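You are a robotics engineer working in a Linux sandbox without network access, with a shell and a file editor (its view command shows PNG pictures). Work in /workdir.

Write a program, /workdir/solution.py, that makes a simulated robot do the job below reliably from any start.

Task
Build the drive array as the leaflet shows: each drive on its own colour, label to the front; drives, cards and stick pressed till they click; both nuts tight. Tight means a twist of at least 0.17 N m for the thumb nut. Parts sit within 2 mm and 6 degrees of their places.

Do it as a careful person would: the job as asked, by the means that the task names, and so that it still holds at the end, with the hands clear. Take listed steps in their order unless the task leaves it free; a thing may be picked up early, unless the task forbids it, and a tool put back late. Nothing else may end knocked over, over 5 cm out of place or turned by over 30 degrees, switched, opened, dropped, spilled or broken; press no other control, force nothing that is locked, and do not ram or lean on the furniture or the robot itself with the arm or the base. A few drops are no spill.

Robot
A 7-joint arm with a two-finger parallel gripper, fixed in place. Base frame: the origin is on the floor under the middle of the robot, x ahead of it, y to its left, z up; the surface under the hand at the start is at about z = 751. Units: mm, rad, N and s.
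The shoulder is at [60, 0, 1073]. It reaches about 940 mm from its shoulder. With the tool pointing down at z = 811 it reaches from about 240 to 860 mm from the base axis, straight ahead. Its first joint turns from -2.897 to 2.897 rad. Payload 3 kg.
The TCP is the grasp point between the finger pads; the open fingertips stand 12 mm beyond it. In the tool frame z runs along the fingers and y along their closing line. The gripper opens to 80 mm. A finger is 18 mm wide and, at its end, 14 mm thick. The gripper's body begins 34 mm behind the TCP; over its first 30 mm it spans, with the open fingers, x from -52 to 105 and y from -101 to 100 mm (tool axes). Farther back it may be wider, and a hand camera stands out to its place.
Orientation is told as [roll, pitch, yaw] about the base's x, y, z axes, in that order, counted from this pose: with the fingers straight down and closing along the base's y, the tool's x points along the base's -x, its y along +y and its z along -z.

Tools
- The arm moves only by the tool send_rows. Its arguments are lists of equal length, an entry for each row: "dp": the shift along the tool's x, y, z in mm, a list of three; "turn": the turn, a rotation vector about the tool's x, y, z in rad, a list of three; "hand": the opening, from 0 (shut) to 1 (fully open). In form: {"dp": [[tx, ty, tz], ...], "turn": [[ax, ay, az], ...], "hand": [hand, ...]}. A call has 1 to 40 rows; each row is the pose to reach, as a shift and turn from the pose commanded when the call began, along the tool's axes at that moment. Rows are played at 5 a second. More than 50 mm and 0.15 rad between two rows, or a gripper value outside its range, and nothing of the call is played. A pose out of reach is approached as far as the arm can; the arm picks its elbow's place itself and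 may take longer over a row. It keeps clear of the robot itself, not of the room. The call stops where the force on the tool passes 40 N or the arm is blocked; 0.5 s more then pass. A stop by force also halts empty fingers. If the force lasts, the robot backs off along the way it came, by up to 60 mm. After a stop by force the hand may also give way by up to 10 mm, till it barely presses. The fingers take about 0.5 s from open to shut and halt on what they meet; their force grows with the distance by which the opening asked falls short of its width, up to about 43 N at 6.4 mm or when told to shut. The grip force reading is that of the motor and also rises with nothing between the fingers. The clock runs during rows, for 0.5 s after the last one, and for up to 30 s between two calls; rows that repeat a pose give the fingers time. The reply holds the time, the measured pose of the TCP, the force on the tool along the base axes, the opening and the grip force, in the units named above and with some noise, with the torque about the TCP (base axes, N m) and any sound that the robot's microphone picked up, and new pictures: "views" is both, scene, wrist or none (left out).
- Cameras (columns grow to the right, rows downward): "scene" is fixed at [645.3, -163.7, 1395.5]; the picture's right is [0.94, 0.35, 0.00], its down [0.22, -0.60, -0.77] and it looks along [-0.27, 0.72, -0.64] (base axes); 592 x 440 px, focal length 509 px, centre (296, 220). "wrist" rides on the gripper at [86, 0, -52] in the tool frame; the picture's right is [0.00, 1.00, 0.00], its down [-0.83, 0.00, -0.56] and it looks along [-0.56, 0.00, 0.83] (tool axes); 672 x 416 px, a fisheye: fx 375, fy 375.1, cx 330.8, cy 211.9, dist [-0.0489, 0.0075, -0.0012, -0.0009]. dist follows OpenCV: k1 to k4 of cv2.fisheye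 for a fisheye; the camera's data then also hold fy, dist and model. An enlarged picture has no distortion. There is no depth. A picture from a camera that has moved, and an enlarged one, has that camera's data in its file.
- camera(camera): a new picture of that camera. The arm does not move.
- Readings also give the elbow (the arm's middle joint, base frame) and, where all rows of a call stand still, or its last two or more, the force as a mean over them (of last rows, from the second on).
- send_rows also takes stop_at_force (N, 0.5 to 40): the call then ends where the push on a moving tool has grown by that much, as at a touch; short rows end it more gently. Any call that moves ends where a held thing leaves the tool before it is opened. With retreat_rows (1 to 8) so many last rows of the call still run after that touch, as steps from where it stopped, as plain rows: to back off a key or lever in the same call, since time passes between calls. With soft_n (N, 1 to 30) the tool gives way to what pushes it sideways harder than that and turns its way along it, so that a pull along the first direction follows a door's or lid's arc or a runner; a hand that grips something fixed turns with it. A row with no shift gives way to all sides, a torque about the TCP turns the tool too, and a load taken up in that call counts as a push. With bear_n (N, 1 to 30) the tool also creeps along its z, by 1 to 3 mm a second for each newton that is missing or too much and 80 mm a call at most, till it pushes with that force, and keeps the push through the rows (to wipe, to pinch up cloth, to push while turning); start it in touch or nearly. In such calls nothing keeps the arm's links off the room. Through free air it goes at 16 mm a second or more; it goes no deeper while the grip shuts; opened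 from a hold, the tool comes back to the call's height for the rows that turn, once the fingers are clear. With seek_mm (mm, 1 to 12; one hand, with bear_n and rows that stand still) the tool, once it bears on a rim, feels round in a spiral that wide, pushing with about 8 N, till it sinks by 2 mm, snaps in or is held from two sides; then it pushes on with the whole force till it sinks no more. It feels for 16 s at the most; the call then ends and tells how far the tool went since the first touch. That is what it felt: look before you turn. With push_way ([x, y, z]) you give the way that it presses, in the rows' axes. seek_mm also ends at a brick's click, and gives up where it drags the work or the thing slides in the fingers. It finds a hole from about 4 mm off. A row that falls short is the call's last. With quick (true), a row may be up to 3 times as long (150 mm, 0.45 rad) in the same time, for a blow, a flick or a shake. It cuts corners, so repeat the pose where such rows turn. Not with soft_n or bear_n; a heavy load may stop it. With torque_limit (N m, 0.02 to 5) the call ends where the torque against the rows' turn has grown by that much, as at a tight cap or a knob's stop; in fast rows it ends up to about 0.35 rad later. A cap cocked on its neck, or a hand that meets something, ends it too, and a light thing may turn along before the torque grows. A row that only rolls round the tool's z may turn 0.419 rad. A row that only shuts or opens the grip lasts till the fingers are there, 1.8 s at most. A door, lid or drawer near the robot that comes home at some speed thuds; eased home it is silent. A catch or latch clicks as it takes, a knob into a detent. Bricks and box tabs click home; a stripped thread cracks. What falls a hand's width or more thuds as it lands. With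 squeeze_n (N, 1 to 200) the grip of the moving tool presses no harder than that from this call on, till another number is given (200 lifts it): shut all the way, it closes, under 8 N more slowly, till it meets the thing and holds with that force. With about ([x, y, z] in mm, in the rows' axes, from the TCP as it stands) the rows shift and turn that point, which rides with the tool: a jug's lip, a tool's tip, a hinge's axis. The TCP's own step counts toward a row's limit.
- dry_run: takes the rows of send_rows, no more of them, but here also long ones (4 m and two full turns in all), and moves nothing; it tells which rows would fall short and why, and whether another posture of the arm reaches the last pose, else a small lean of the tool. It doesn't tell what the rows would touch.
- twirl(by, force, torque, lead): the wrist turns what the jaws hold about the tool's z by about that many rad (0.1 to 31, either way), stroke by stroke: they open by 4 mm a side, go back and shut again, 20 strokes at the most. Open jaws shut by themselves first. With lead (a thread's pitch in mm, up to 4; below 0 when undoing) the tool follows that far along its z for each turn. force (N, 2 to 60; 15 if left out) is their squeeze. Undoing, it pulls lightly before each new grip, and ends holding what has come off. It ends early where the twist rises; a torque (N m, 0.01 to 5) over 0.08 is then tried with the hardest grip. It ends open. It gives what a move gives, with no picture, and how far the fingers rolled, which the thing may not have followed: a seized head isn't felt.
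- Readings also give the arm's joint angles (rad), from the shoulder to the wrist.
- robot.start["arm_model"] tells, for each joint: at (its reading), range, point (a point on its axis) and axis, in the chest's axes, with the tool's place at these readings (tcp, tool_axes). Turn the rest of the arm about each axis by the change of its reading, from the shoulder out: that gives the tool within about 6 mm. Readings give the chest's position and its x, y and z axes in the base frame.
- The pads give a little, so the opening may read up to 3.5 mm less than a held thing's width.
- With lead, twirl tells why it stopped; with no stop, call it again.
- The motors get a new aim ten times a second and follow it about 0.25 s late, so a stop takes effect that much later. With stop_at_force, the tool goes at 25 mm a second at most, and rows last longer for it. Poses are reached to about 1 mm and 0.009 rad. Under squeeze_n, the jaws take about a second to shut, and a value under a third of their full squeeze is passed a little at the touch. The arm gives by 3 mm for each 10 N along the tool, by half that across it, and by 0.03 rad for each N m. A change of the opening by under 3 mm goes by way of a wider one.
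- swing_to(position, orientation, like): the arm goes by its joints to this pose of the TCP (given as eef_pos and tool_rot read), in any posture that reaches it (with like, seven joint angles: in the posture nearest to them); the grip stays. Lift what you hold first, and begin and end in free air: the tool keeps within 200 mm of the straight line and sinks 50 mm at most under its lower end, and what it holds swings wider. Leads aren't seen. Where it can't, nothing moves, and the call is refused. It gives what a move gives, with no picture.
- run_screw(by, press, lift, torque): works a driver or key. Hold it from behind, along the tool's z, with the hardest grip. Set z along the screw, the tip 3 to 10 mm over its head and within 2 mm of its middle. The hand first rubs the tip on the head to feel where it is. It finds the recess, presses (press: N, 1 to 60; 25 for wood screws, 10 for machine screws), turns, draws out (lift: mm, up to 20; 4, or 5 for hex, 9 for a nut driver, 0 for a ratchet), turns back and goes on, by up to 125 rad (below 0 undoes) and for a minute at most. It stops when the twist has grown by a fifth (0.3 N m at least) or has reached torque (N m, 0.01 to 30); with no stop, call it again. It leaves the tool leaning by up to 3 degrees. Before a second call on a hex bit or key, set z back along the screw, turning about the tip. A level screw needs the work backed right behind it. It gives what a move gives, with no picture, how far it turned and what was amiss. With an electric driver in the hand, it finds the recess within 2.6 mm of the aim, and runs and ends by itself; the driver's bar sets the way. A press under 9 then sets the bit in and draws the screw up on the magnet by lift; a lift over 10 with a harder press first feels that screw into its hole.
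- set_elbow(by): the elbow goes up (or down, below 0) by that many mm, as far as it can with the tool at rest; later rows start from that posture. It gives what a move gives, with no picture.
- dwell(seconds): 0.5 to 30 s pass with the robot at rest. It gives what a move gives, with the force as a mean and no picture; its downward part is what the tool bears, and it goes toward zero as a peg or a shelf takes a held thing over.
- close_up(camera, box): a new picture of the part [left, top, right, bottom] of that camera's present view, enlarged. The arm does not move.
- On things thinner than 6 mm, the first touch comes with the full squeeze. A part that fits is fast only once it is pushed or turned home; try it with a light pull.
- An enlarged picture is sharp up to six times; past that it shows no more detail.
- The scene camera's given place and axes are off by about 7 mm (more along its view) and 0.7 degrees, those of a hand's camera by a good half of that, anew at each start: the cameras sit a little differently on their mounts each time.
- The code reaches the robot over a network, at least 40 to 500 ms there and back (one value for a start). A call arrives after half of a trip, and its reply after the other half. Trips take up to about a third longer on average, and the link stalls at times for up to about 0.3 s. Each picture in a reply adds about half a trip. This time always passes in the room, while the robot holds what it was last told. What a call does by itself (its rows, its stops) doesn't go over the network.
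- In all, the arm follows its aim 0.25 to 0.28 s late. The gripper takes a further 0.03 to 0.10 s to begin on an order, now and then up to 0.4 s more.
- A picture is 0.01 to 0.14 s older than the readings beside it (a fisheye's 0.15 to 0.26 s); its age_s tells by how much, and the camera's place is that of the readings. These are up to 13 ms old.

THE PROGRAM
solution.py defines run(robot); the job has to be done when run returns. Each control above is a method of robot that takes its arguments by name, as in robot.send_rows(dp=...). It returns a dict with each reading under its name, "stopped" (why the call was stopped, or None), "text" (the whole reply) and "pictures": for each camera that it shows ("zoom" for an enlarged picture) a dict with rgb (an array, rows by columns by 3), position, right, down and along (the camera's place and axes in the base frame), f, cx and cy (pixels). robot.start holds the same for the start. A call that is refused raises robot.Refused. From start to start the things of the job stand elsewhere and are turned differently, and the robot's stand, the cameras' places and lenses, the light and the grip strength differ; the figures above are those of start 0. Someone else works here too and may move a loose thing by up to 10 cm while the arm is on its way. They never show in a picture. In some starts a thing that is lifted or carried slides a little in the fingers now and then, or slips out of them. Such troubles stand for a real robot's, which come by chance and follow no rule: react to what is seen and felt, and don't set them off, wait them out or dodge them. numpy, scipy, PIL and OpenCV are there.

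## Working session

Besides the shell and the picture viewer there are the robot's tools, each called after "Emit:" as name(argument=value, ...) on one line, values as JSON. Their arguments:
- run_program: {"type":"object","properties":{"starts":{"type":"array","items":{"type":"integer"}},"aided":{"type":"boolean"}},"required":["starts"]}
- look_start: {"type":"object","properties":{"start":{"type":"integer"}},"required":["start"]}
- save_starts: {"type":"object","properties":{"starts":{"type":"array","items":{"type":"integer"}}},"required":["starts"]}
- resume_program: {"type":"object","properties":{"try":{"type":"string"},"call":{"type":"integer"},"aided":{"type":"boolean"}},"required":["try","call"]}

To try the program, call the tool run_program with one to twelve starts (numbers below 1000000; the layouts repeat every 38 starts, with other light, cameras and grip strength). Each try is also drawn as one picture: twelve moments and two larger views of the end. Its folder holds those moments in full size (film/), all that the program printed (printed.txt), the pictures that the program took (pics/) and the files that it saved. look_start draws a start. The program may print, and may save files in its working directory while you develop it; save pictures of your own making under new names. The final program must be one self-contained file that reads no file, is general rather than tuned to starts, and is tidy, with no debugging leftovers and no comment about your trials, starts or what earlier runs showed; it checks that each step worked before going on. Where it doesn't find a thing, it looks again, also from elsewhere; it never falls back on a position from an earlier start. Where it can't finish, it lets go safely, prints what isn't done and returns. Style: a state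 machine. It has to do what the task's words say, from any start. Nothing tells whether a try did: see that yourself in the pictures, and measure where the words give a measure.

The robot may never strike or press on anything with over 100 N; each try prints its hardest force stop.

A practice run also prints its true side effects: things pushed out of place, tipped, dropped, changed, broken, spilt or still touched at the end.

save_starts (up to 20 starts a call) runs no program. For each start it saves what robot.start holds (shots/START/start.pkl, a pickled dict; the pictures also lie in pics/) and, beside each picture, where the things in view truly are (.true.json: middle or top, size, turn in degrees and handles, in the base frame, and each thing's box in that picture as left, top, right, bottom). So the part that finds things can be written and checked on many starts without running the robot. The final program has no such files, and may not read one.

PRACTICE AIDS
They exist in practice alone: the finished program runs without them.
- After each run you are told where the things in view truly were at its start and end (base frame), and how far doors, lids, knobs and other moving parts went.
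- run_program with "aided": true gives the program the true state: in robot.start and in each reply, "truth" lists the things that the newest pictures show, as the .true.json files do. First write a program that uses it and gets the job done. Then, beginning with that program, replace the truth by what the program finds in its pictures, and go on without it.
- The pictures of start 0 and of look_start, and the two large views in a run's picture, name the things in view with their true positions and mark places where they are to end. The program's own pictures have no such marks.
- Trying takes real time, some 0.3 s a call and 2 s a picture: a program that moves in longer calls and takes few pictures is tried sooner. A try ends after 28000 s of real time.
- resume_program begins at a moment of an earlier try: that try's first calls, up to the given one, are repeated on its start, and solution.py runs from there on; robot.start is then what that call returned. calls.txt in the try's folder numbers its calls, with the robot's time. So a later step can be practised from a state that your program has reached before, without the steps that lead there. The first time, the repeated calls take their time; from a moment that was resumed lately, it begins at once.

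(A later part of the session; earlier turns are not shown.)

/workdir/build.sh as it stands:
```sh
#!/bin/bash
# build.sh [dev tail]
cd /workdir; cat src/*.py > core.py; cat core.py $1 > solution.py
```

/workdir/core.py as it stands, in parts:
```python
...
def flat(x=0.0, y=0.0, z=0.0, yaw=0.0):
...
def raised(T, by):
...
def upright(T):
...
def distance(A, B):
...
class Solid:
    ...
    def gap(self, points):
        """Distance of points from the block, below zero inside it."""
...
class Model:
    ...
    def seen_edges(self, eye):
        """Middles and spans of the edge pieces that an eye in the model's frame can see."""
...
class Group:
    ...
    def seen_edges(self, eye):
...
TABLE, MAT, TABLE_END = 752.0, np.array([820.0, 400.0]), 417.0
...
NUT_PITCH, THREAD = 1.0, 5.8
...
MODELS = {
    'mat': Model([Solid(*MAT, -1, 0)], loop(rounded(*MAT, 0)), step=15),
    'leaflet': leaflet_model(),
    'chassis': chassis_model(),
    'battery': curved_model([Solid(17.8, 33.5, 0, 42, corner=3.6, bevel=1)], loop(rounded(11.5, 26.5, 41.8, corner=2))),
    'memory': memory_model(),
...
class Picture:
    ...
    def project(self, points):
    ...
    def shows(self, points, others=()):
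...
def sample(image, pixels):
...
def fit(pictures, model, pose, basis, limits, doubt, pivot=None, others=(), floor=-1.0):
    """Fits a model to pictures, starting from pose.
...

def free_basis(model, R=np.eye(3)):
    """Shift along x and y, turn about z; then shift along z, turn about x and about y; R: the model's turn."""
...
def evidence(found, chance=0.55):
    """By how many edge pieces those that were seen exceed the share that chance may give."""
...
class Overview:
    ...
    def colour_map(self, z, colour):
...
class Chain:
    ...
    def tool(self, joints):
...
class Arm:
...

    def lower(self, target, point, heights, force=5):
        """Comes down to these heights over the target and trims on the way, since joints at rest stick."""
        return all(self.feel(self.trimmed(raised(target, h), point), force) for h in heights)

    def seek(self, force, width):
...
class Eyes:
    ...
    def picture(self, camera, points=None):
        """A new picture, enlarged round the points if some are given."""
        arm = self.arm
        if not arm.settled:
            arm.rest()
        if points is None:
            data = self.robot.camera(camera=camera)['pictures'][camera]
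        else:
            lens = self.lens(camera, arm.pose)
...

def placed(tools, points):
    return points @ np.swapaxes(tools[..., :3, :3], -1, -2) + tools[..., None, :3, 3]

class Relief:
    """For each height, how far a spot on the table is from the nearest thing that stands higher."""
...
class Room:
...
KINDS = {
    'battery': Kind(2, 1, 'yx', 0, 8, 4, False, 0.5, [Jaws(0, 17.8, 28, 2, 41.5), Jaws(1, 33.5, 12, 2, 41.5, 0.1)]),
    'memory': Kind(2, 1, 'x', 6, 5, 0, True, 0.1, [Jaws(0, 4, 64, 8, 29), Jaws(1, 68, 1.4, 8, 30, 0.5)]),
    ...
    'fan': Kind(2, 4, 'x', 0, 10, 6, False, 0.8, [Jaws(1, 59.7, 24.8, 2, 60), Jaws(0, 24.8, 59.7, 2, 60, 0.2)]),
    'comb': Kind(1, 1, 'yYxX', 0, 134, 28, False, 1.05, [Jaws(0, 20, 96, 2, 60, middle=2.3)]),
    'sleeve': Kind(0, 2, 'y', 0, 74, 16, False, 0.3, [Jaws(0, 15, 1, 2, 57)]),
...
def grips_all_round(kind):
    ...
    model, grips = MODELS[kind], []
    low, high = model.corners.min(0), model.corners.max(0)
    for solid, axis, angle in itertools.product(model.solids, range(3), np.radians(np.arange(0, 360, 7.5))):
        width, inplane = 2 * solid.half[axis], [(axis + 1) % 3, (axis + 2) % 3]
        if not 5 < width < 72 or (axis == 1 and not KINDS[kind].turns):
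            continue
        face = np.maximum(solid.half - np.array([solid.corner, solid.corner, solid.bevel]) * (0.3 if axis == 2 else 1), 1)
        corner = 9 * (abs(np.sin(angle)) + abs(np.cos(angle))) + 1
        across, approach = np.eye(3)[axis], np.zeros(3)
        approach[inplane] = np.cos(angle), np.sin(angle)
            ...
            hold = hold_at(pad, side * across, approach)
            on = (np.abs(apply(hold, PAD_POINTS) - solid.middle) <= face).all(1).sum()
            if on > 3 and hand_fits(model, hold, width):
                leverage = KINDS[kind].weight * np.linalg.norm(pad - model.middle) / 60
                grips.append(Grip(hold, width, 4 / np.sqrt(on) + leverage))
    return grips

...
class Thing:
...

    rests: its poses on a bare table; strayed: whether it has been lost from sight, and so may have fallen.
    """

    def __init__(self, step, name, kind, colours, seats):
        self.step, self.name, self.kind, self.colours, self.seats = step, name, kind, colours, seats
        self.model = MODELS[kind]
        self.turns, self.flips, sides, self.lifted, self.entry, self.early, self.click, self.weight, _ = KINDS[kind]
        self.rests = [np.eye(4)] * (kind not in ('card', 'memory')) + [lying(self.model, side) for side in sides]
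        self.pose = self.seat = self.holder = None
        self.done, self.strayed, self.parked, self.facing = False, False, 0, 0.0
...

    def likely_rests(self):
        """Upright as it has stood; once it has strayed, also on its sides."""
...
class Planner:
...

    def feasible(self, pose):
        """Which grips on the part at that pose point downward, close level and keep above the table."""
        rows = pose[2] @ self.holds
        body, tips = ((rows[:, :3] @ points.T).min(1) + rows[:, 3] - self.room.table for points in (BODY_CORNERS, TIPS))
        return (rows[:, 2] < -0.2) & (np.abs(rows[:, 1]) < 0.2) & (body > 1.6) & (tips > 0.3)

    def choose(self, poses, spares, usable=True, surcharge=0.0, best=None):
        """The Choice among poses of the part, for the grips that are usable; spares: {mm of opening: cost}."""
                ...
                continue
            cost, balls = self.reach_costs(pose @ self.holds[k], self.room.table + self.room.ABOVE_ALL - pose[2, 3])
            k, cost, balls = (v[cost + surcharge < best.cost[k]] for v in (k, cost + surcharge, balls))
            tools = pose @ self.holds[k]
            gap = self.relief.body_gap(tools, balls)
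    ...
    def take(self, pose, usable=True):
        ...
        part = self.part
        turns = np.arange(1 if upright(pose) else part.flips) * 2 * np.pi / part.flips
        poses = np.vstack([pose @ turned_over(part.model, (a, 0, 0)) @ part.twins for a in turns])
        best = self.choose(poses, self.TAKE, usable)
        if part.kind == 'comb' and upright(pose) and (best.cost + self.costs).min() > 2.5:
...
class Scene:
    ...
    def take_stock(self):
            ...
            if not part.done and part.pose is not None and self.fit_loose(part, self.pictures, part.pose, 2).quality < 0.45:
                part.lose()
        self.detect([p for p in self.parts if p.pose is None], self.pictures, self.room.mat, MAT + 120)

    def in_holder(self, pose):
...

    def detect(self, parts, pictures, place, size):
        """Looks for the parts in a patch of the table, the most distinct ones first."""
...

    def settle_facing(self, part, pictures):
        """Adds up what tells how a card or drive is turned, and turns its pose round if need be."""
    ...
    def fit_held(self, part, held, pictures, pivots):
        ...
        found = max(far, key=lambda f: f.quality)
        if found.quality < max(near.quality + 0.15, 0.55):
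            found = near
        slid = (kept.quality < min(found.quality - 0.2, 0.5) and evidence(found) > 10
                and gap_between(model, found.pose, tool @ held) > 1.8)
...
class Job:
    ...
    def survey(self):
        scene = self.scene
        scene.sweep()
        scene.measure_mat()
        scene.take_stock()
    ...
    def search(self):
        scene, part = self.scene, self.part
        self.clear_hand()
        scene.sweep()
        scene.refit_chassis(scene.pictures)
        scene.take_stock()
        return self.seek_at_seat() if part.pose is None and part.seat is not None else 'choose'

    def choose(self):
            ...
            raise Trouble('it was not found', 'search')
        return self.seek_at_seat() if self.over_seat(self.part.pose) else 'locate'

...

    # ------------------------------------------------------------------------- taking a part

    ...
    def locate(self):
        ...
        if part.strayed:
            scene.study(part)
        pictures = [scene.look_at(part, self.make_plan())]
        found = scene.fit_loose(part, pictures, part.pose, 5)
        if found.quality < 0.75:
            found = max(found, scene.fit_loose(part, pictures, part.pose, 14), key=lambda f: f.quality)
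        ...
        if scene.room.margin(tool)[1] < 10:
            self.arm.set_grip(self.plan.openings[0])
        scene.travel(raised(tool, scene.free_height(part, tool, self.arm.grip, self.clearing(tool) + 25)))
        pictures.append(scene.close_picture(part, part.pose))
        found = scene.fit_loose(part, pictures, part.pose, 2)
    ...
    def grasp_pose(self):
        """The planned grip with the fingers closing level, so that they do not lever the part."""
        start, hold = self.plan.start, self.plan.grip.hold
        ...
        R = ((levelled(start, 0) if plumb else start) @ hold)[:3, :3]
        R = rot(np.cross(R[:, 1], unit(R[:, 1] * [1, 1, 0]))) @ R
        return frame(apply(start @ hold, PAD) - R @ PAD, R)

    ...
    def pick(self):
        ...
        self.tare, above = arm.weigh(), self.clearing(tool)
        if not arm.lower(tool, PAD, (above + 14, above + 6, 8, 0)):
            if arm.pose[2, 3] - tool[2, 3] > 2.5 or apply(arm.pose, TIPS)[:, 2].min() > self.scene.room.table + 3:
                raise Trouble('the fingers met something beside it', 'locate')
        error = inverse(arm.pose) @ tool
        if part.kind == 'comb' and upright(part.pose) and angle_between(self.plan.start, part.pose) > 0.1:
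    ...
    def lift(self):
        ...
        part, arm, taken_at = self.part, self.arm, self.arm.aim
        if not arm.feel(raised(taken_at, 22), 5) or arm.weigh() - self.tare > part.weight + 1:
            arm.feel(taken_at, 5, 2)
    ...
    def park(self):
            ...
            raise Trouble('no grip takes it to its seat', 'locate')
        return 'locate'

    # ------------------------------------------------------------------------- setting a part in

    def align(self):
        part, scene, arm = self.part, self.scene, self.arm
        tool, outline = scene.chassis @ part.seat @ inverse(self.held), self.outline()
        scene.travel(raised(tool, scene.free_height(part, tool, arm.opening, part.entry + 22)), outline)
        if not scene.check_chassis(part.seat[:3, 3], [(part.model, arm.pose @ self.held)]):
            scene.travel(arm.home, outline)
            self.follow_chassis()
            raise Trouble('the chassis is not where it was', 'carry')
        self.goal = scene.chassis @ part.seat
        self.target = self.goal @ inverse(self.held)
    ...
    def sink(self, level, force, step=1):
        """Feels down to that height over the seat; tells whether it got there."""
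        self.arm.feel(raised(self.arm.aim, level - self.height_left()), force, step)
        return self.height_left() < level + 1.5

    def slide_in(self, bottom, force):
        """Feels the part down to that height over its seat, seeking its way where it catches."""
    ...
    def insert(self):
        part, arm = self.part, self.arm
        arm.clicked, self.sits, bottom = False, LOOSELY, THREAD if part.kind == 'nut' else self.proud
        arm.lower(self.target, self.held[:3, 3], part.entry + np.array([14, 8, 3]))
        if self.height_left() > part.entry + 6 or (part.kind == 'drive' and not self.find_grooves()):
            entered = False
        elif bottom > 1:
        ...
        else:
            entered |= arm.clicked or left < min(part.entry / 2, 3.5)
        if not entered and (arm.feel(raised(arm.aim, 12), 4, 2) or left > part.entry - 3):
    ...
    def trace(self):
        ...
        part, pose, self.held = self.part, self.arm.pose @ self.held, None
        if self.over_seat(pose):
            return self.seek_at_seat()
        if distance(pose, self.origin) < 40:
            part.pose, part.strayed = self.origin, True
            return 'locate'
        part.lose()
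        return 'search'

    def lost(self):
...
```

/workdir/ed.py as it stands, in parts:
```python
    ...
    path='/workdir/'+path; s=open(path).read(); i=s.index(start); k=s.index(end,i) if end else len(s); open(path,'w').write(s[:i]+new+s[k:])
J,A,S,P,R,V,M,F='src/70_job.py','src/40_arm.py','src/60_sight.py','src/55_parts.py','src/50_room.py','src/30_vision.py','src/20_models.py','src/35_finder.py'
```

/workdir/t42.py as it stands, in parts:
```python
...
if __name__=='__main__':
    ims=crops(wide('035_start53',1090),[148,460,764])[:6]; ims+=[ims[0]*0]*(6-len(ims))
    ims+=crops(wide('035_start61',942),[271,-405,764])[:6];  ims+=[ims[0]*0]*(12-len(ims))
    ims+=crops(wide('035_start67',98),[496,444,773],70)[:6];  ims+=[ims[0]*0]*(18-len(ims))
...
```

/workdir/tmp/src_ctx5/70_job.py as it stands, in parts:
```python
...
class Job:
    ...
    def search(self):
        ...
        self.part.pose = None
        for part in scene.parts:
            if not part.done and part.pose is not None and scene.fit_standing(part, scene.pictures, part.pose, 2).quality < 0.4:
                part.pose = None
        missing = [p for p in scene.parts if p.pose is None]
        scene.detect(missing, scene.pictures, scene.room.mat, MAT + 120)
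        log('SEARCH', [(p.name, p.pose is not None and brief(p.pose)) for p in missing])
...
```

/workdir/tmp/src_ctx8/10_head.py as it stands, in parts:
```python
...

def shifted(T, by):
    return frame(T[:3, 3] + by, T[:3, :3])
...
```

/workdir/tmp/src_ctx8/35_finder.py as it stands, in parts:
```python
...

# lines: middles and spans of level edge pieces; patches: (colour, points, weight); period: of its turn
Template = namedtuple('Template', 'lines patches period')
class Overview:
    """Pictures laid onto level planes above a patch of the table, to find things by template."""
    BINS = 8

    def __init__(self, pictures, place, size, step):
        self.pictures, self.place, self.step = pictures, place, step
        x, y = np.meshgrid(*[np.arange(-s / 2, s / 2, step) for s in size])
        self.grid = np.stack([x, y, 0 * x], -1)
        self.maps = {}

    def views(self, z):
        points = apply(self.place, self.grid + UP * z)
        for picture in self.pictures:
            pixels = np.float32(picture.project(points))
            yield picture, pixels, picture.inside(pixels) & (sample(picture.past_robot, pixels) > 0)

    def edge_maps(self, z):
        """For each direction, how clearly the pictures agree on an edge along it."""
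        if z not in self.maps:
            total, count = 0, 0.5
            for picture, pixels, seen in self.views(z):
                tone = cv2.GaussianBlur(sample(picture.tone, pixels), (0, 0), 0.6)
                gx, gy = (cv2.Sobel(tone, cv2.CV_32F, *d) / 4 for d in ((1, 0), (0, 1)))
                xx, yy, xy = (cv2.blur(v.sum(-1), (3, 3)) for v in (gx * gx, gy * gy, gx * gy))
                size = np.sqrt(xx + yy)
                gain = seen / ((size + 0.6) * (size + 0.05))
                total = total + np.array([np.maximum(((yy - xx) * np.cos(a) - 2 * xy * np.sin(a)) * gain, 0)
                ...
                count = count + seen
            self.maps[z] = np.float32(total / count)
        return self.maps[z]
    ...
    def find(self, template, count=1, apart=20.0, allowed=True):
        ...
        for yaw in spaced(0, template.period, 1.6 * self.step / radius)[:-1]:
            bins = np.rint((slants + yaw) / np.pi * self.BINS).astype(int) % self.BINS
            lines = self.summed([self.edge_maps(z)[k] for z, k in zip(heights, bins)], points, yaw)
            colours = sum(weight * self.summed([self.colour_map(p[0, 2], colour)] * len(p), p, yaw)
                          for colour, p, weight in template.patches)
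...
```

```bash
cd /workdir && cp -r src tmp/src_ctx10 && python3 - <<'EOF'
from ed import *
span(F,"# lines: middles and spans of level","    def __init__(self, pictures, place, size, step):",'''BINS = 8


def edge_layers(tone):
    """For each of BINS directions, how clearly an edge runs along it."""
    tone = cv2.GaussianBlur(tone, (0, 0), 0.6)
    gx, gy = (cv2.Sobel(tone, cv2.CV_32F, *d) / 4 for d in ((1, 0), (0, 1)))
    xx, yy, xy = (cv2.blur(v.sum(-1), (3, 3)) for v in (gx * gx, gy * gy, gx * gy))
    size, angles = np.sqrt(xx + yy), np.float32(np.arange(BINS) * 2 * np.pi / BINS)[:, None, None]
    return np.maximum((yy - xx) * np.cos(angles) - 2 * xy * np.sin(angles), 0) / ((size + 0.6) * (size + 0.05))


def layer_of(slants):
    return np.rint(slants / np.pi * BINS).astype(int) % BINS


# lines: middles and spans of level edge pieces; patches: (colour, points, weight); period: of its turn
Template = namedtuple('Template', 'lines patches period')


class Overview:
    """Pictures laid onto level planes above a patch of the table, to find things by template."""

''')
span(F,"""            total, count = 0, 0.5
            for picture, pixels, seen in self.views(z):
                tone""","            self.maps[z] = np","""            total, count = 0, 0.5
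            for picture, pixels, seen in self.views(z):
                total, count = total + seen * edge_layers(sample(picture.tone, pixels)), count + seen
""")
sub(F,"""            bins = np.rint((slants + yaw) / np.pi * self.BINS).astype(int) % self.BINS
            lines = self.summed([self.edge_maps(z)[k] for z, k in zip(heights, bins)], points, yaw)
""","""            lines = self.summed([self.edge_maps(z)[k] for z, k in zip(heights, layer_of(slants + yaw))], points, yaw)
""")
span(R,"def placed(tools, points):","class Relief:","")
sub('src/10_head.py',"def shifted(T, by):","""def placed(poses, points):
    \"\"\"Points, for each of many poses.\"\"\"
    return points @ np.swapaxes(poses[..., :3, :3], -1, -2) + poses[..., None, :3, 3]


def shifted(T, by):""")
open('src/35_finder.py','a').write('''

def cube(reach):
    """The whole-numbered points that lie that far from the origin along each axis, or nearer."""
    return np.array(list(itertools.product(range(-reach, reach + 1), repeat=3)))


class Hunt:
    """Finds a part that may lie in any way, from coarse to fine; WAYS: directions all round, 15 degrees apart."""
    WAYS = unit(np.tan(np.pi / 12 * cube(3)[np.abs(cube(3)).max(1) == 3]))

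    def __init__(self, pictures, model, colours, table):
        self.pictures, self.model, self.table = pictures, model, table
        self.lines = np.array([spread(model.seen_edges(model.middle + 300 * way), 32) for way in self.WAYS])
        solid, colour = next(pair for pair in zip(model.solids, colours) if pair[1])
        self.inside = solid.middle + 0.6 * solid.half * cube(1)[::2]
        self.likeness = [likeness(shade(p.rgb) - p.cast, colour) for p in pictures]

    def scores(self, poses, offsets, step):
        """How well edges and colour match, to about that step, for each pose shifted by each offset."""
        middles = placed(poses, self.model.middle[None])[:, 0]
        spot, sums = middles.mean(0), np.zeros((2, len(poses), len(offsets)), np.float32)
        for picture, like in zip(self.pictures, self.likeness):
            shrink = 2 / step * np.linalg.norm(picture.eye - spot) / picture.f[0]
            tone, like = (cv2.resize(v, None, fx=shrink, fy=shrink, interpolation=cv2.INTER_AREA)
                          for v in (picture.tone, like))
            layers = np.pad(np.concatenate([edge_layers(tone), [like]]), [(0, 0), (40, 40), (40, 40)])
            size, row = np.array(layers.shape[:0:-1]), [1, layers.shape[2]]
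            shifts = np.int32(np.rint((picture.project(spot + offsets) - picture.project(spot)) * shrink) @ row)
            sights = np.einsum('nij,ni->nj', poses[:, :3, :3], picture.eye - middles)
            points, spans = np.moveaxis(self.lines[(sights @ self.WAYS.T).argmax(1)], 1, 0)
            start, end, inside = (picture.project(placed(poses, v)) for v in (points, points + spans, self.inside))
            slants = np.arctan2(*np.moveaxis(end - start, -1, 0)[::-1])
            for total, pixels, layer in zip(sums, (start, inside), (layer_of(slants), BINS)):
                cells = np.int32(np.clip(np.int32((pixels + 0.5) * shrink + 40), 20, size - 21) @ row + layer * size.prod())
                for column in cells.T:
                    total += layers.take(column[:, None] + shifts, mode='clip') / len(cells.T)
        sunk = placed(poses, self.model.corners)[..., 2].min(1)[:, None] + offsets[:, 2] < self.table - 1.5 * step
        return sums[0] * (0.3 * len(self.pictures) + sums[1]) * ~sunk

    def distinct(self, poses, count, step):
        """The first poses in which the part takes up different room."""
        extents = (placed(poses, self.model.corners) @ unit(cube(1)).T).max(1)
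        kept = []
        for k, extent in enumerate(extents):
            if len(kept) < count and (np.abs(extents[kept] - extent).max(1) > step).all():
                kept.append(k)
        return poses[kept]

    def find(self, spot, count):
        """The likeliest poses with the part's middle near the spot."""
        back, angle = frame(-self.model.middle), np.pi / 12
        tilts = [rot(unit(np.cross(way, UP) + [1e-9, 0, 0]) * np.arccos(way[2])) for way in self.WAYS]
        poses = np.array([frame(spot, rot(UP * k * angle) @ R) for k in range(24) for R in tilts]) @ back
        step, reach = max(self.model.radius * angle / 2, 4.0), 4
        while True:
            scores = self.scores(poses, step * cube(reach), step)
            poses[:, :3, 3] += step * cube(reach)[scores.argmax(1)]
            poses = self.distinct(poses[np.argsort(-scores.max(1))[:1500]], 40, step)
            if step < 1.3:
                return poses[:count]
            step, angle, reach = step / 2, angle / 2, 2
            turns = np.array([inverse(back) @ frame(R=rot(angle * v)) @ back for v in cube(1)])
            poses = np.vstack(poses[:, None] @ turns)
''')
sub(V,"def free_basis(","""def refit(pictures, found, model, basis, pivot=None, others=()):
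    \"\"\"The fit, bettered by searching all six ways of the basis, three at a time.\"\"\"
    for order in ([3, 4, 5, 0, 1, 2], [0, 1, 2, 3, 4, 5], [2, 4, 5, 0, 1, 3]):
        tried = fit(pictures, model, found.pose, basis[order], [2] * 3, [1.5] * 6, pivot, others)
        found = max(found, tried, key=lambda f: f.quality)
    return found


def free_basis(""")
EOF
./build.sh; cat > t44.py <<'EOF'
from sn import *
import sys,time
ims=[]
for run,n,kind,col,c in [('035_start61',160,'nut',['brass'],None),('035_start61',12,'battery',['purple'],None),('035_start53',154,'nut',['brass'],None),('035_start53',8,'memory',['teal'],None)]:
    name,pics,p0,p1=load(run,n); m=MODELS[kind]; t=time.time()
    h=Hunt(pics,m,col,752); poses=h.find(apply(p0,m.middle)+[5,-6,3],6); t1=time.time()
    fits=[refit(pics,fit(pics,m,T,free_basis(m,T[:3,:3]),[],[1.5]*6),m,free_basis(m,T[:3,:3])) for T in poses]
    print(run,n,'%.1f %.1f'%(t1-t,time.time()-t1))
    for f in fits: print('   %.2f %.0f'%(f.quality,evidence(f)),apply(f.pose,m.middle).round(1),f.pose[2,:3].round(2))
    b=max(fits,key=evidence); ims+=[overlay(p,m,[b.pose],330) for p in pics]
sheet(ims,4)
EOF
python3 t44.py
```

```text
035_start61 160 3.1 1.3
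   0.70 17 [ 270.6 -405.4  763.8] [ 0.57  0.82 -0.  ]
   0.70 16 [ 270.7 -404.6  764.2] [0.56 0.83 0.01]
   0.73 20 [ 270.6 -405.2  764.2] [0.69 0.73 0.  ]
   0.67 14 [ 271. -405.  764.] [0.57 0.82 0.08]
   0.72 19 [ 270.7 -405.3  764.2] [0.43 0.9  0.01]
   0.67 14 [ 270.6 -405.1  764.4] [ 0.4   0.92 -0.01]
035_start61 12 2.6 1.0
   0.96 55 [ 292.3 -437.4  773. ] [-0.  0. -1.]
   0.96 56 [ 292.4 -437.4  773. ] [-0.  0. -1.]
   0.96 55 [ 292.3 -437.4  773. ] [-0.  0. -1.]
   0.96 56 [ 292.3 -437.4  773. ] [-0.  0. -1.]
   0.96 55 [ 292.3 -437.4  773. ] [-0.  0. -1.]
   0.96 55 [ 292.3 -437.4  773. ] [-0.    0.01 -1.  ]
035_start53 154 2.6 1.1
   0.81 31 [383.5 123.3 762.2] [ 0.03  0.15 -0.99]
   0.77 28 [383.3 123.4 762.4] [ 0.    0.14 -0.99]
   0.77 27 [383.  123.3 761.9] [-0.07  0.18 -0.98]
   0.81 31 [383.5 123.3 762.2] [-0.02 -0.15 -0.99]
   0.76 26 [383.6 123.5 762.1] [ 0.01 -0.09 -1.  ]
   0.81 32 [383.4 123.3 762.2] [-0.01 -0.15 -0.99]
035_start53 8 1.5 0.8
   0.75 38 [382.3 534.5 768.2] [-0.92  0.03 -0.4 ]
   0.69 29 [381.5 535.9 765.9] [-0.89  0.22 -0.4 ]
   0.38 -25 [375.7 542.2 768.3] [ 0.37 -0.   -0.93]
   0.35 -12 [376.4 541.9 774.2] [ 0.52 -0.03 -0.85]
   0.37 -17 [375.1 539.5 772.6] [ 0.48 -0.07 -0.87]
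   0.68 27 [381.5 535.9 765.8] [-0.9   0.22 -0.38]
```

View /workdir/tmp/v.png

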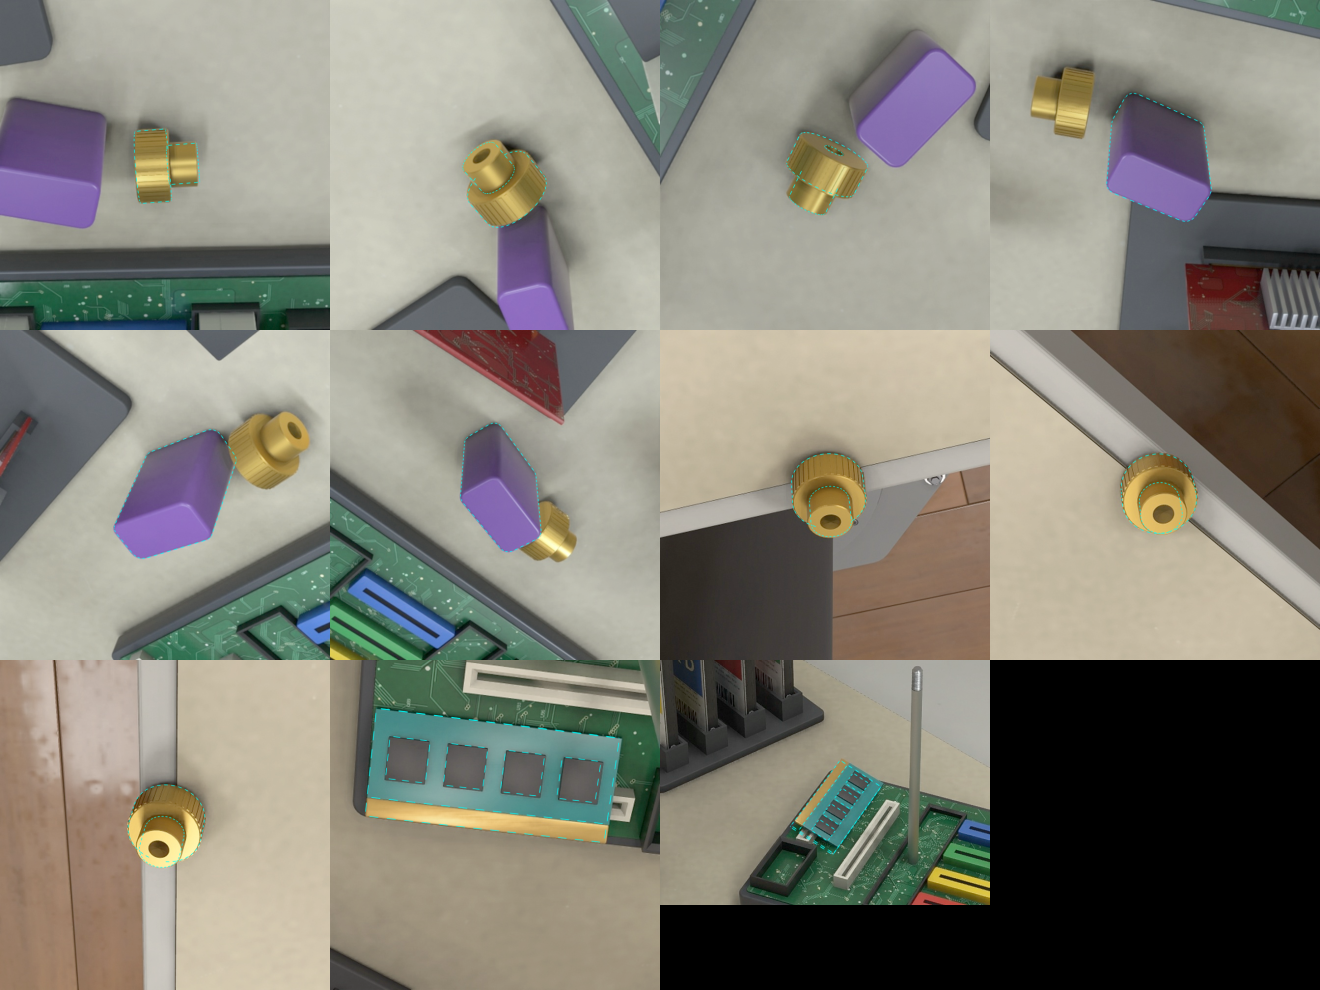

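```bash
cd /workdir && cat > t45.py <<'EOF'
from t42 import *
job=job_at('035_start53',1090); sc=job.scene; part=job.part; pics=wide('035_start53',1090)
view=Overview(pics,flat(148,460,752),(200,200),1.6)
for rest in part.likely_rests():
    for score,spot in view.find(part_template(part.model,part.colours,rest,2*np.pi),1):
        f=sc.fit_loose(part,pics,spot@rest,3); print(rest[2].round(1),'%.2f %.2f'%(score,f.quality),brief(spot))
EOF
python3 t45.py
```

```text
[0. 0. 1. 0.] 0.13 0.60 [148.8 459.2 752. ] r[ 0.  0. 48.]
[ 0. -1.  0. 12.] 0.13 0.63 [144.  457.6 752. ] r[  0.    0.  -68.1]
[ 0.  0. -1. 20.] 0.11 0.50 [147.2 457.6 752. ] r[  0.   0. -84.]
```

```bash
cd /workdir && python3 - <<'EOF'
from ed import *
# ---- parts
sub(P,"'battery': Kind(2, 1, 'yx',","'battery': Kind(2, 1, 'yxz',")
sub(P,"'comb': Kind(1, 1, 'yYxX',","'comb': Kind(1, 1, 'yYxXz',")
sub(P,"""    rests: its poses on a bare table; strayed: whether it has been lost from sight, and so may have fallen.
""","""    rests: its poses on a bare table; strayed: whether it has been lost from sight, and so may have fallen;
    last: where it was seen before that; misses: the spots where it has been sought in vain since.
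""")
sub(P,"""        self.model = MODELS[kind]
""","""        self.model, self.colour = MODELS[kind], next(filter(None, colours))
""")
span(P,"        self.pose = self.seat = self.holder = None","    def likely_rests","""        self.pose = self.seat = self.holder = self.last = None
        self.done, self.strayed, self.parked, self.facing, self.misses = False, False, 0, 0.0, []

    def lose(self):
        self.last, self.pose, self.strayed = self.last if self.pose is None else self.pose, None, True

    def alike(self, pose):
        \"\"\"The poses, but for turns about its z, in which it is the same; the most upright one first.\"\"\"
        turns = np.arange(self.flips) * 2 * np.pi / self.flips
        return sorted((pose @ turned_over(self.model, (a, 0, 0)) for a in turns), key=lambda T: -T[2, 2])

""")
span(P,"        turns = np.arange(1 if upright(pose) else part.flips)","        best = self.choose(poses, self.TAKE, usable)","""        poses = np.vstack([T @ part.twins for T in ([pose] if upright(pose) else part.alike(pose))])
""")
span(P,"    def feasible(self, pose):","    def choose(",'''    def feasible(self, pose):
        """Which grips on the part at that pose point downward, close about level and keep above the table."""
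        rows, floor = pose[2] @ self.holds, min(self.room.table, apply(pose, self.part.model.corners)[:, 2].min())
        body, tips = ((rows[:, :3] @ points.T).min(1) + rows[:, 3] - floor for points in (BODY_CORNERS, TIPS))
        return (rows[:, 2] < -0.2) & (np.abs(rows[:, 1]) < (0.2 if upright(pose) else 0.5)) & (body > 1.6) & (tips > 0.3)

''')
sub(P,"""            cost, balls = self.reach_costs(pose @ self.holds[k], self.room.table + self.room.ABOVE_ALL - pose[2, 3])
""","""            cost, balls = self.reach_costs(pose @ self.holds[k], self.room.table + self.room.ABOVE_ALL - pose[2, 3])
            cost += 3 * np.abs(self.holds[k, :3, 1] @ pose[2, :3])
""")
sub(P,"""        face = np.maximum(solid.half - np.array([solid.corner, solid.corner, solid.bevel]) * (0.3 if axis == 2 else 1), 1)
        corner = 9 * (abs(np.sin(angle)) + abs(np.cos(angle))) + 1
""","""        face = np.maximum(solid.half - np.array([solid.corner, solid.corner, solid.bevel]) * (0.3 if axis == 2 else 1), 0.7)
        corner = 9.2 * (abs(np.sin(angle)) + abs(np.cos(angle))) + 0.4
""")
sub(P,"""            on = (np.abs(apply(hold, PAD_POINTS) - solid.middle) <= face).all(1).sum()
            if on > 3 and hand_fits(model, hold, width):
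                leverage = KINDS[kind].weight * np.linalg.norm(pad - model.middle) / 60
                grips.append(Grip(hold, width, 4 / np.sqrt(on) + leverage))
""","""            area = (np.abs(apply(hold, fine) - solid.middle) <= face).all(1).sum() / 4
            if area > 3 + 10 * (KINDS[kind].weight > 0.15) and hand_fits(model, hold, width):
                leverage = KINDS[kind].weight * np.linalg.norm(pad - model.middle) / 60
                grips.append(Grip(hold, width, 8 / np.sqrt(area) + leverage))
""")
sub(P,"""    low, high = model.corners.min(0), model.corners.max(0)
    for solid, axis""","""    low, high = model.corners.min(0), model.corners.max(0)
    fine = PAD + np.array([(x, 0, z) for x, z in itertools.product(np.arange(-8.75, 9, 0.5), repeat=2)])
    for solid, axis""")
# ---- finder
sub(F,"""    def __init__(self, pictures, model, colours, table):
        self.pictures, self.model, self.table = pictures, model, table
""","""    def __init__(self, pictures, part, table):
        model = part.model
        self.pictures, self.model, self.table = pictures, model, table
""")
sub(F,"""        solid, colour = next(pair for pair in zip(model.solids, colours) if pair[1])
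""","""        solid = model.solids[part.colours.index(part.colour)]
""")
sub(F,"p.cast, colour) for p in pictures]","p.cast, part.colour) for p in pictures]")
# ---- sight
span(S,"    def detect(self","    def settle_facing",'''    def open_to(self, part, points):
        """Which points lie on the table, and not where the part has been sought in vain."""
        x, y, _ = np.moveaxis(apply(inverse(self.room.mat), points), -1, 0)
        allowed = (np.abs(x) < MAT[0] / 2 + 25) & (y > -MAT[1] / 2 - 60) & (y < MAT[1] / 2 + 25)
        for miss in part.misses:
            allowed &= np.linalg.norm((points - miss)[..., :2], axis=-1) > 25
        return allowed & (self.room.wall_gap(points) > 0)

    def beside(self, points, things):
        """Which points lie neither under nor over the (model, pose) pairs."""
        return np.all([solid.gap(apply(inverse(pose), points * [1, 1, 0] + UP * apply(pose, solid.middle))) > 5
                       for model, pose in things for solid in model.solids[:2]], axis=0)

    def detect(self, parts):
        """Looks for the parts in the wide pictures, as they rest on the table, the most distinct ones first."""
        view = Overview(self.pictures, self.room.mat, MAT + 120, 1.6)
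        points = apply(self.room.mat, view.grid)
        for part in sorted(parts, key=lambda p: p.colour in ('white', 'black', 'steel')):
            allowed, best = self.open_to(part, points) & self.beside(points, self.others(part)), 0.06
            for rest in part.likely_rests():
                period = 2 * np.pi if part.kind == 'comb' or not upright(rest) else np.pi if part.turns else 1e-3
                for score, spot in view.find(part_template(part.model, part.colours, rest, period), 4, allowed=allowed):
                    found = self.fit_loose(part, self.pictures, spot @ rest, 3)
                    if found.quality > 0.45 and score * found.quality ** 2 > best:
                        best, part.pose = score * found.quality ** 2, found.pose
            if part.pose is not None:
                part.facing = 0.0
                self.settle_facing(part, self.pictures)
                if self.in_holder(part.pose) and part.holder is None:
                    part.holder = part.holder_at(part.pose)

    def guess(self, part):
        """Puts a lost part where the wide pictures show a patch of its colour that nothing else accounts for."""
        view, best = Overview(self.pictures, self.room.mat, MAT + 120, 3), 0.0
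        width = part.model.solids[part.colours.index(part.colour)].half.mean() / view.step
        same = [(p.model, p.pose) for p in self.parts if p.colour == part.colour and p.pose is not None]
        for z in (4, 12, 20, 28, 36, 48, 70, 100, 135):
            points, like = apply(self.room.mat, view.grid + UP * z), view.colour_map(z, part.colour)
            score = cv2.GaussianBlur(like, (0, 0), 0.5 * width) - cv2.GaussianBlur(like, (0, 0), 2 * width)
            score *= self.open_to(part, points) & self.beside(points, same)
            if z > 40:
                score *= ~self.beside(points, self.others(part))
            if part.last is not None:
                score /= 1 + (np.linalg.norm((points - part.last[:3, 3])[..., :2], axis=-1) / 300) ** 2
            if score.max() > best:
                best, part.pose = score.max(), frame(points.reshape(-1, 3)[score.argmax()] - part.model.middle)

    def study(self, part):
        """Looks at a part from three sides, to tell how it lies and which way round."""
        pictures, model, others = [], part.model, self.others(part)
        middle = apply(part.pose, model.middle)

        def merit(lens):
            way = unit(lens.eye - middle)
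            apart = min([np.linalg.norm(way - unit(p.eye - middle)) for p in pictures] + [1.0])
            return 2 * apart - way[2] + 2 * lens.shows(apply(part.pose, model.corners), others).mean()

        def settled(pose):
            basis = free_basis(model, pose[:3, :3])
            return refit(pictures, fit(pictures, model, pose, basis, [], [1.5] * 6, others=others), model, basis, others=others)

        while len(pictures) < 3:
            pictures.append(self.side_look(part, merit, self.arm.aim, 40))
        best = max(map(settled, [part.pose, *Hunt(pictures, part, self.room.table).find(middle, 8)]), key=evidence)
        turned = [settled(best.pose @ turned_over(model, turn)) for turn in np.pi * np.eye(3)]
        best = max([best] + turned, key=lambda f: evidence(f) + 4 * upright(f.pose))
        if best.quality < 0.55:
            part.pose, part.misses = None, part.misses + [middle]
            raise Trouble('it is not where it was sought', 'search')
        part.pose, part.strayed, part.facing, part.misses = part.alike(best.pose)[0], False, 0.0, []
        self.settle_facing(part, pictures)

''')
sub(S,"self.detect([p for p in self.parts if p.pose is None], self.pictures, self.room.mat, MAT + 120)","self.detect([p for p in self.parts if p.pose is None])")
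sub(S,"""        if found.quality < max(near.quality + 0.15, 0.55):
            found = near
""","""        if found.quality < 0.75 and any(pivots):
            found = refit(pictures, found, model, basis, pad, self.others(part))
        if found.quality < max(near.quality + 0.15, 0.55):
            found = near
""")
# ---- job
sub(J,"""        return self.seek_at_seat() if part.pose is None and part.seat is not None else 'choose'
""","""        for part in scene.parts:
            if part.pose is None:
                scene.guess(part)
        return 'choose'
""")
sub(J,"""        scene, part = self.scene, self.part
        self.clear_hand()
        scene.sweep()""","""        scene = self.scene
        self.clear_hand()
        scene.sweep()""")
span(J,"        return self.seek_at_seat() if self.over_seat(self.part.pose)","    # ------------------------------------------------------------------------- taking a part",'''        return 'locate'

    def over_seat(self, pose, within):
        """Whether the part, at that pose, is in or above a free seat, to within so many mm; that is then the goal."""
        part, chassis = self.part, self.scene.chassis
        for seat in self.scene.free_seats(part):
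            if gap_between(part.model, raised(pose, (seat - pose)[2, 3]), seat) < within:
                self.goal, self.proud, self.sits = seat, np.clip((pose - seat)[2, 3], 0, part.entry), LOOSELY
                part.seat = inverse(chassis) @ seat
                return True
        return False

''')
sub(J,"""            scene.study(part)
""","""            scene.study(part)
            if self.over_seat(part.pose, 3):
                return 'check'
""")
sub(J,"""        if self.over_seat(pose):
            return self.seek_at_seat()
        if distance(pose, self.origin) < 40:
            part.pose, part.strayed = self.origin, True
            return 'locate'
        part.lose()
        return 'search'
""","""        if self.over_seat(pose, 10):
            return 'check'
        part.pose, part.last, part.strayed = self.origin if distance(pose, self.origin) < 40 else None, pose, True
        return 'search' if part.pose is None else 'locate'
""")
sub(J,"""            part.lose()
            raise Trouble('it is not at its seat', 'search')
""","""            part.pose, part.last, part.strayed = self.goal, self.goal, True
            raise Trouble('it is not at its seat', 'locate')
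""")
sub(J,"""        R = rot(np.cross(R[:, 1], unit(R[:, 1] * [1, 1, 0]))) @ R
""","""        if upright(start):
            R = rot(np.cross(R[:, 1], unit(R[:, 1] * [1, 1, 0]))) @ R
""")
sub(J,'"""The planned grip with the fingers closing level, so that they do not lever the part."""','"""The planned grip; on a standing part the fingers close level, so that they do not lever it."""')
sub(J,"""        if not arm.lower(tool, PAD, (above + 14, above + 6, 8, 0)):
            if arm.pose[2, 3] - tool[2, 3] > 2.5 or apply(arm.pose, TIPS)[:, 2].min() > self.scene.room.table + 3:
                raise Trouble('the fingers met something beside it', 'locate')
""","""        foot, way = apply(part.pose, part.model.corners)[:, 2].min(), unit(UP - tool[2, 1] * tool[:3, 1])
        scraping = apply(tool, TIPS)[:, 2].min() < foot + 1
        if not arm.lower(tool, PAD, (above + 14, above + 6, 8, 3, -1.5) if scraping else (above + 14, above + 6, 8, 0), way=way):
            if arm.pose[2, 3] - tool[2, 3] > 2.5 or apply(arm.pose, TIPS)[:, 2].min() > foot + 3:
                part.strayed = not upright(part.pose)
                raise Trouble('the fingers met something beside it', 'locate')
""")
sub(A,"""    def lower(self, target, point, heights, force=5):
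        \"\"\"Comes down to these heights over the target and trims on the way, since joints at rest stick.\"\"\"
        return all(self.feel(self.trimmed(raised(target, h), point), force) for h in heights)
""","""    def lower(self, target, point, heights, force=5, way=UP):
        \"\"\"Comes down to these heights over the target and trims on the way, since joints at rest stick.\"\"\"
        return all(self.feel(self.trimmed(shifted(target, h * way), point), force) for h in heights)
""")
sub(J,"""            arm.set_grip(self.plan.openings[0])
            raise Trouble('the fingers did not close on it', 'locate')""","""            arm.set_grip(self.plan.openings[0])
            part.strayed = True
            raise Trouble('the fingers did not close on it', 'locate')""")
sub(J,"                part.strayed = not upright(part.pose)\n","                part.strayed = True\n")
sub(J,"if not arm.feel(raised(taken_at, 22), 5) or","if not arm.feel(raised(taken_at, 22), 10) or")
span(J,"        self.arm.feel(raised(self.arm.aim, level - self.height_left()), force, step)","    def slide_in","""        arm = self.arm
        if arm.feel(raised(arm.aim, level - self.height_left()), force, step) and self.height_left() > level + 1.5:
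            arm.feel(raised(arm.aim, level - self.height_left()), max(force - arm.force[2], 2), step)
        return self.height_left() < level + 1.5

""")
sub(J,"""        arm.clicked, self.sits, bottom = False, LOOSELY, THREAD if part.kind == 'nut' else self.proud
""","""        arm.clicked, self.sits, bottom = False, LOOSELY, THREAD if part.kind == 'nut' else self.proud
        if part.click and self.safe_force() < 10:
            bottom = max(bottom, part.early)
""")
sub(J,"entered |= arm.clicked or left < min(part.entry / 2, 3.5)","entered |= arm.clicked or -2.5 < left < min(part.entry / 2, 3.5)")
EOF
./build.sh; python3 lint.py core.py | grep -v free; cat > t46.py <<'EOF'
from t42 import *
import time
for run,n,c in [('035_start53',1090,(148,460)),('035_start53',1112,(148,460)),('035_start53',1033,(384,123)),('035_start61',942,(271,-405)),('035_start61',963,(271,-405)),('035_start67',98,(496,444)),('035_start67',119,(496,444)),('035_start67',140,(496,444))]:
    job=job_at(run,n); sc=job.scene; part=job.part; sc.pictures=wide(run,n); part.pose=None; t=time.time(); r=[]
    for k in range(2):
        part.pose=None; sc.guess(part); r.append(apply(part.pose,part.model.middle)); part.misses=part.misses+[r[-1]]
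    print(run,n,part.name,c,np.round(r).tolist(),'%.1f'%(time.time()-t))
EOF
python3 t46.py
```

```text
undefined set()
unused ['run']
unknown attrs {'mean'}
unread attrs set()
unused local scores {'total'}
long [267, 1913, 2169]
035_start53 1090 second thumb nut (148, 460) [[149.0, 459.0, 772.0], [375.0, 536.0, 772.0]] 4.0
035_start53 1112 second thumb nut (148, 460) [[149.0, 459.0, 772.0], [417.0, 502.0, 887.0]] 4.1
035_start53 1033 second thumb nut (384, 123) [[391.0, 125.0, 764.0], [415.0, 500.0, 887.0]] 4.0
035_start61 942 second thumb nut (271, -405) [[270.0, -408.0, 772.0], [461.0, -218.0, 788.0]] 4.1
035_start61 963 second thumb nut (271, -405) [[270.0, -408.0, 772.0], [459.0, -216.0, 788.0]] 4.2
035_start67 98 memory card (496, 444) [[483.0, 464.0, 772.0], [502.0, 445.0, 772.0]] 3.9
035_start67 119 memory card (496, 444) [[483.0, 464.0, 772.0], [500.0, 443.0, 788.0]] 3.8
035_start67 140 memory card (496, 444) [[489.0, 462.0, 764.0], [504.0, 439.0, 780.0]] 3.8
```

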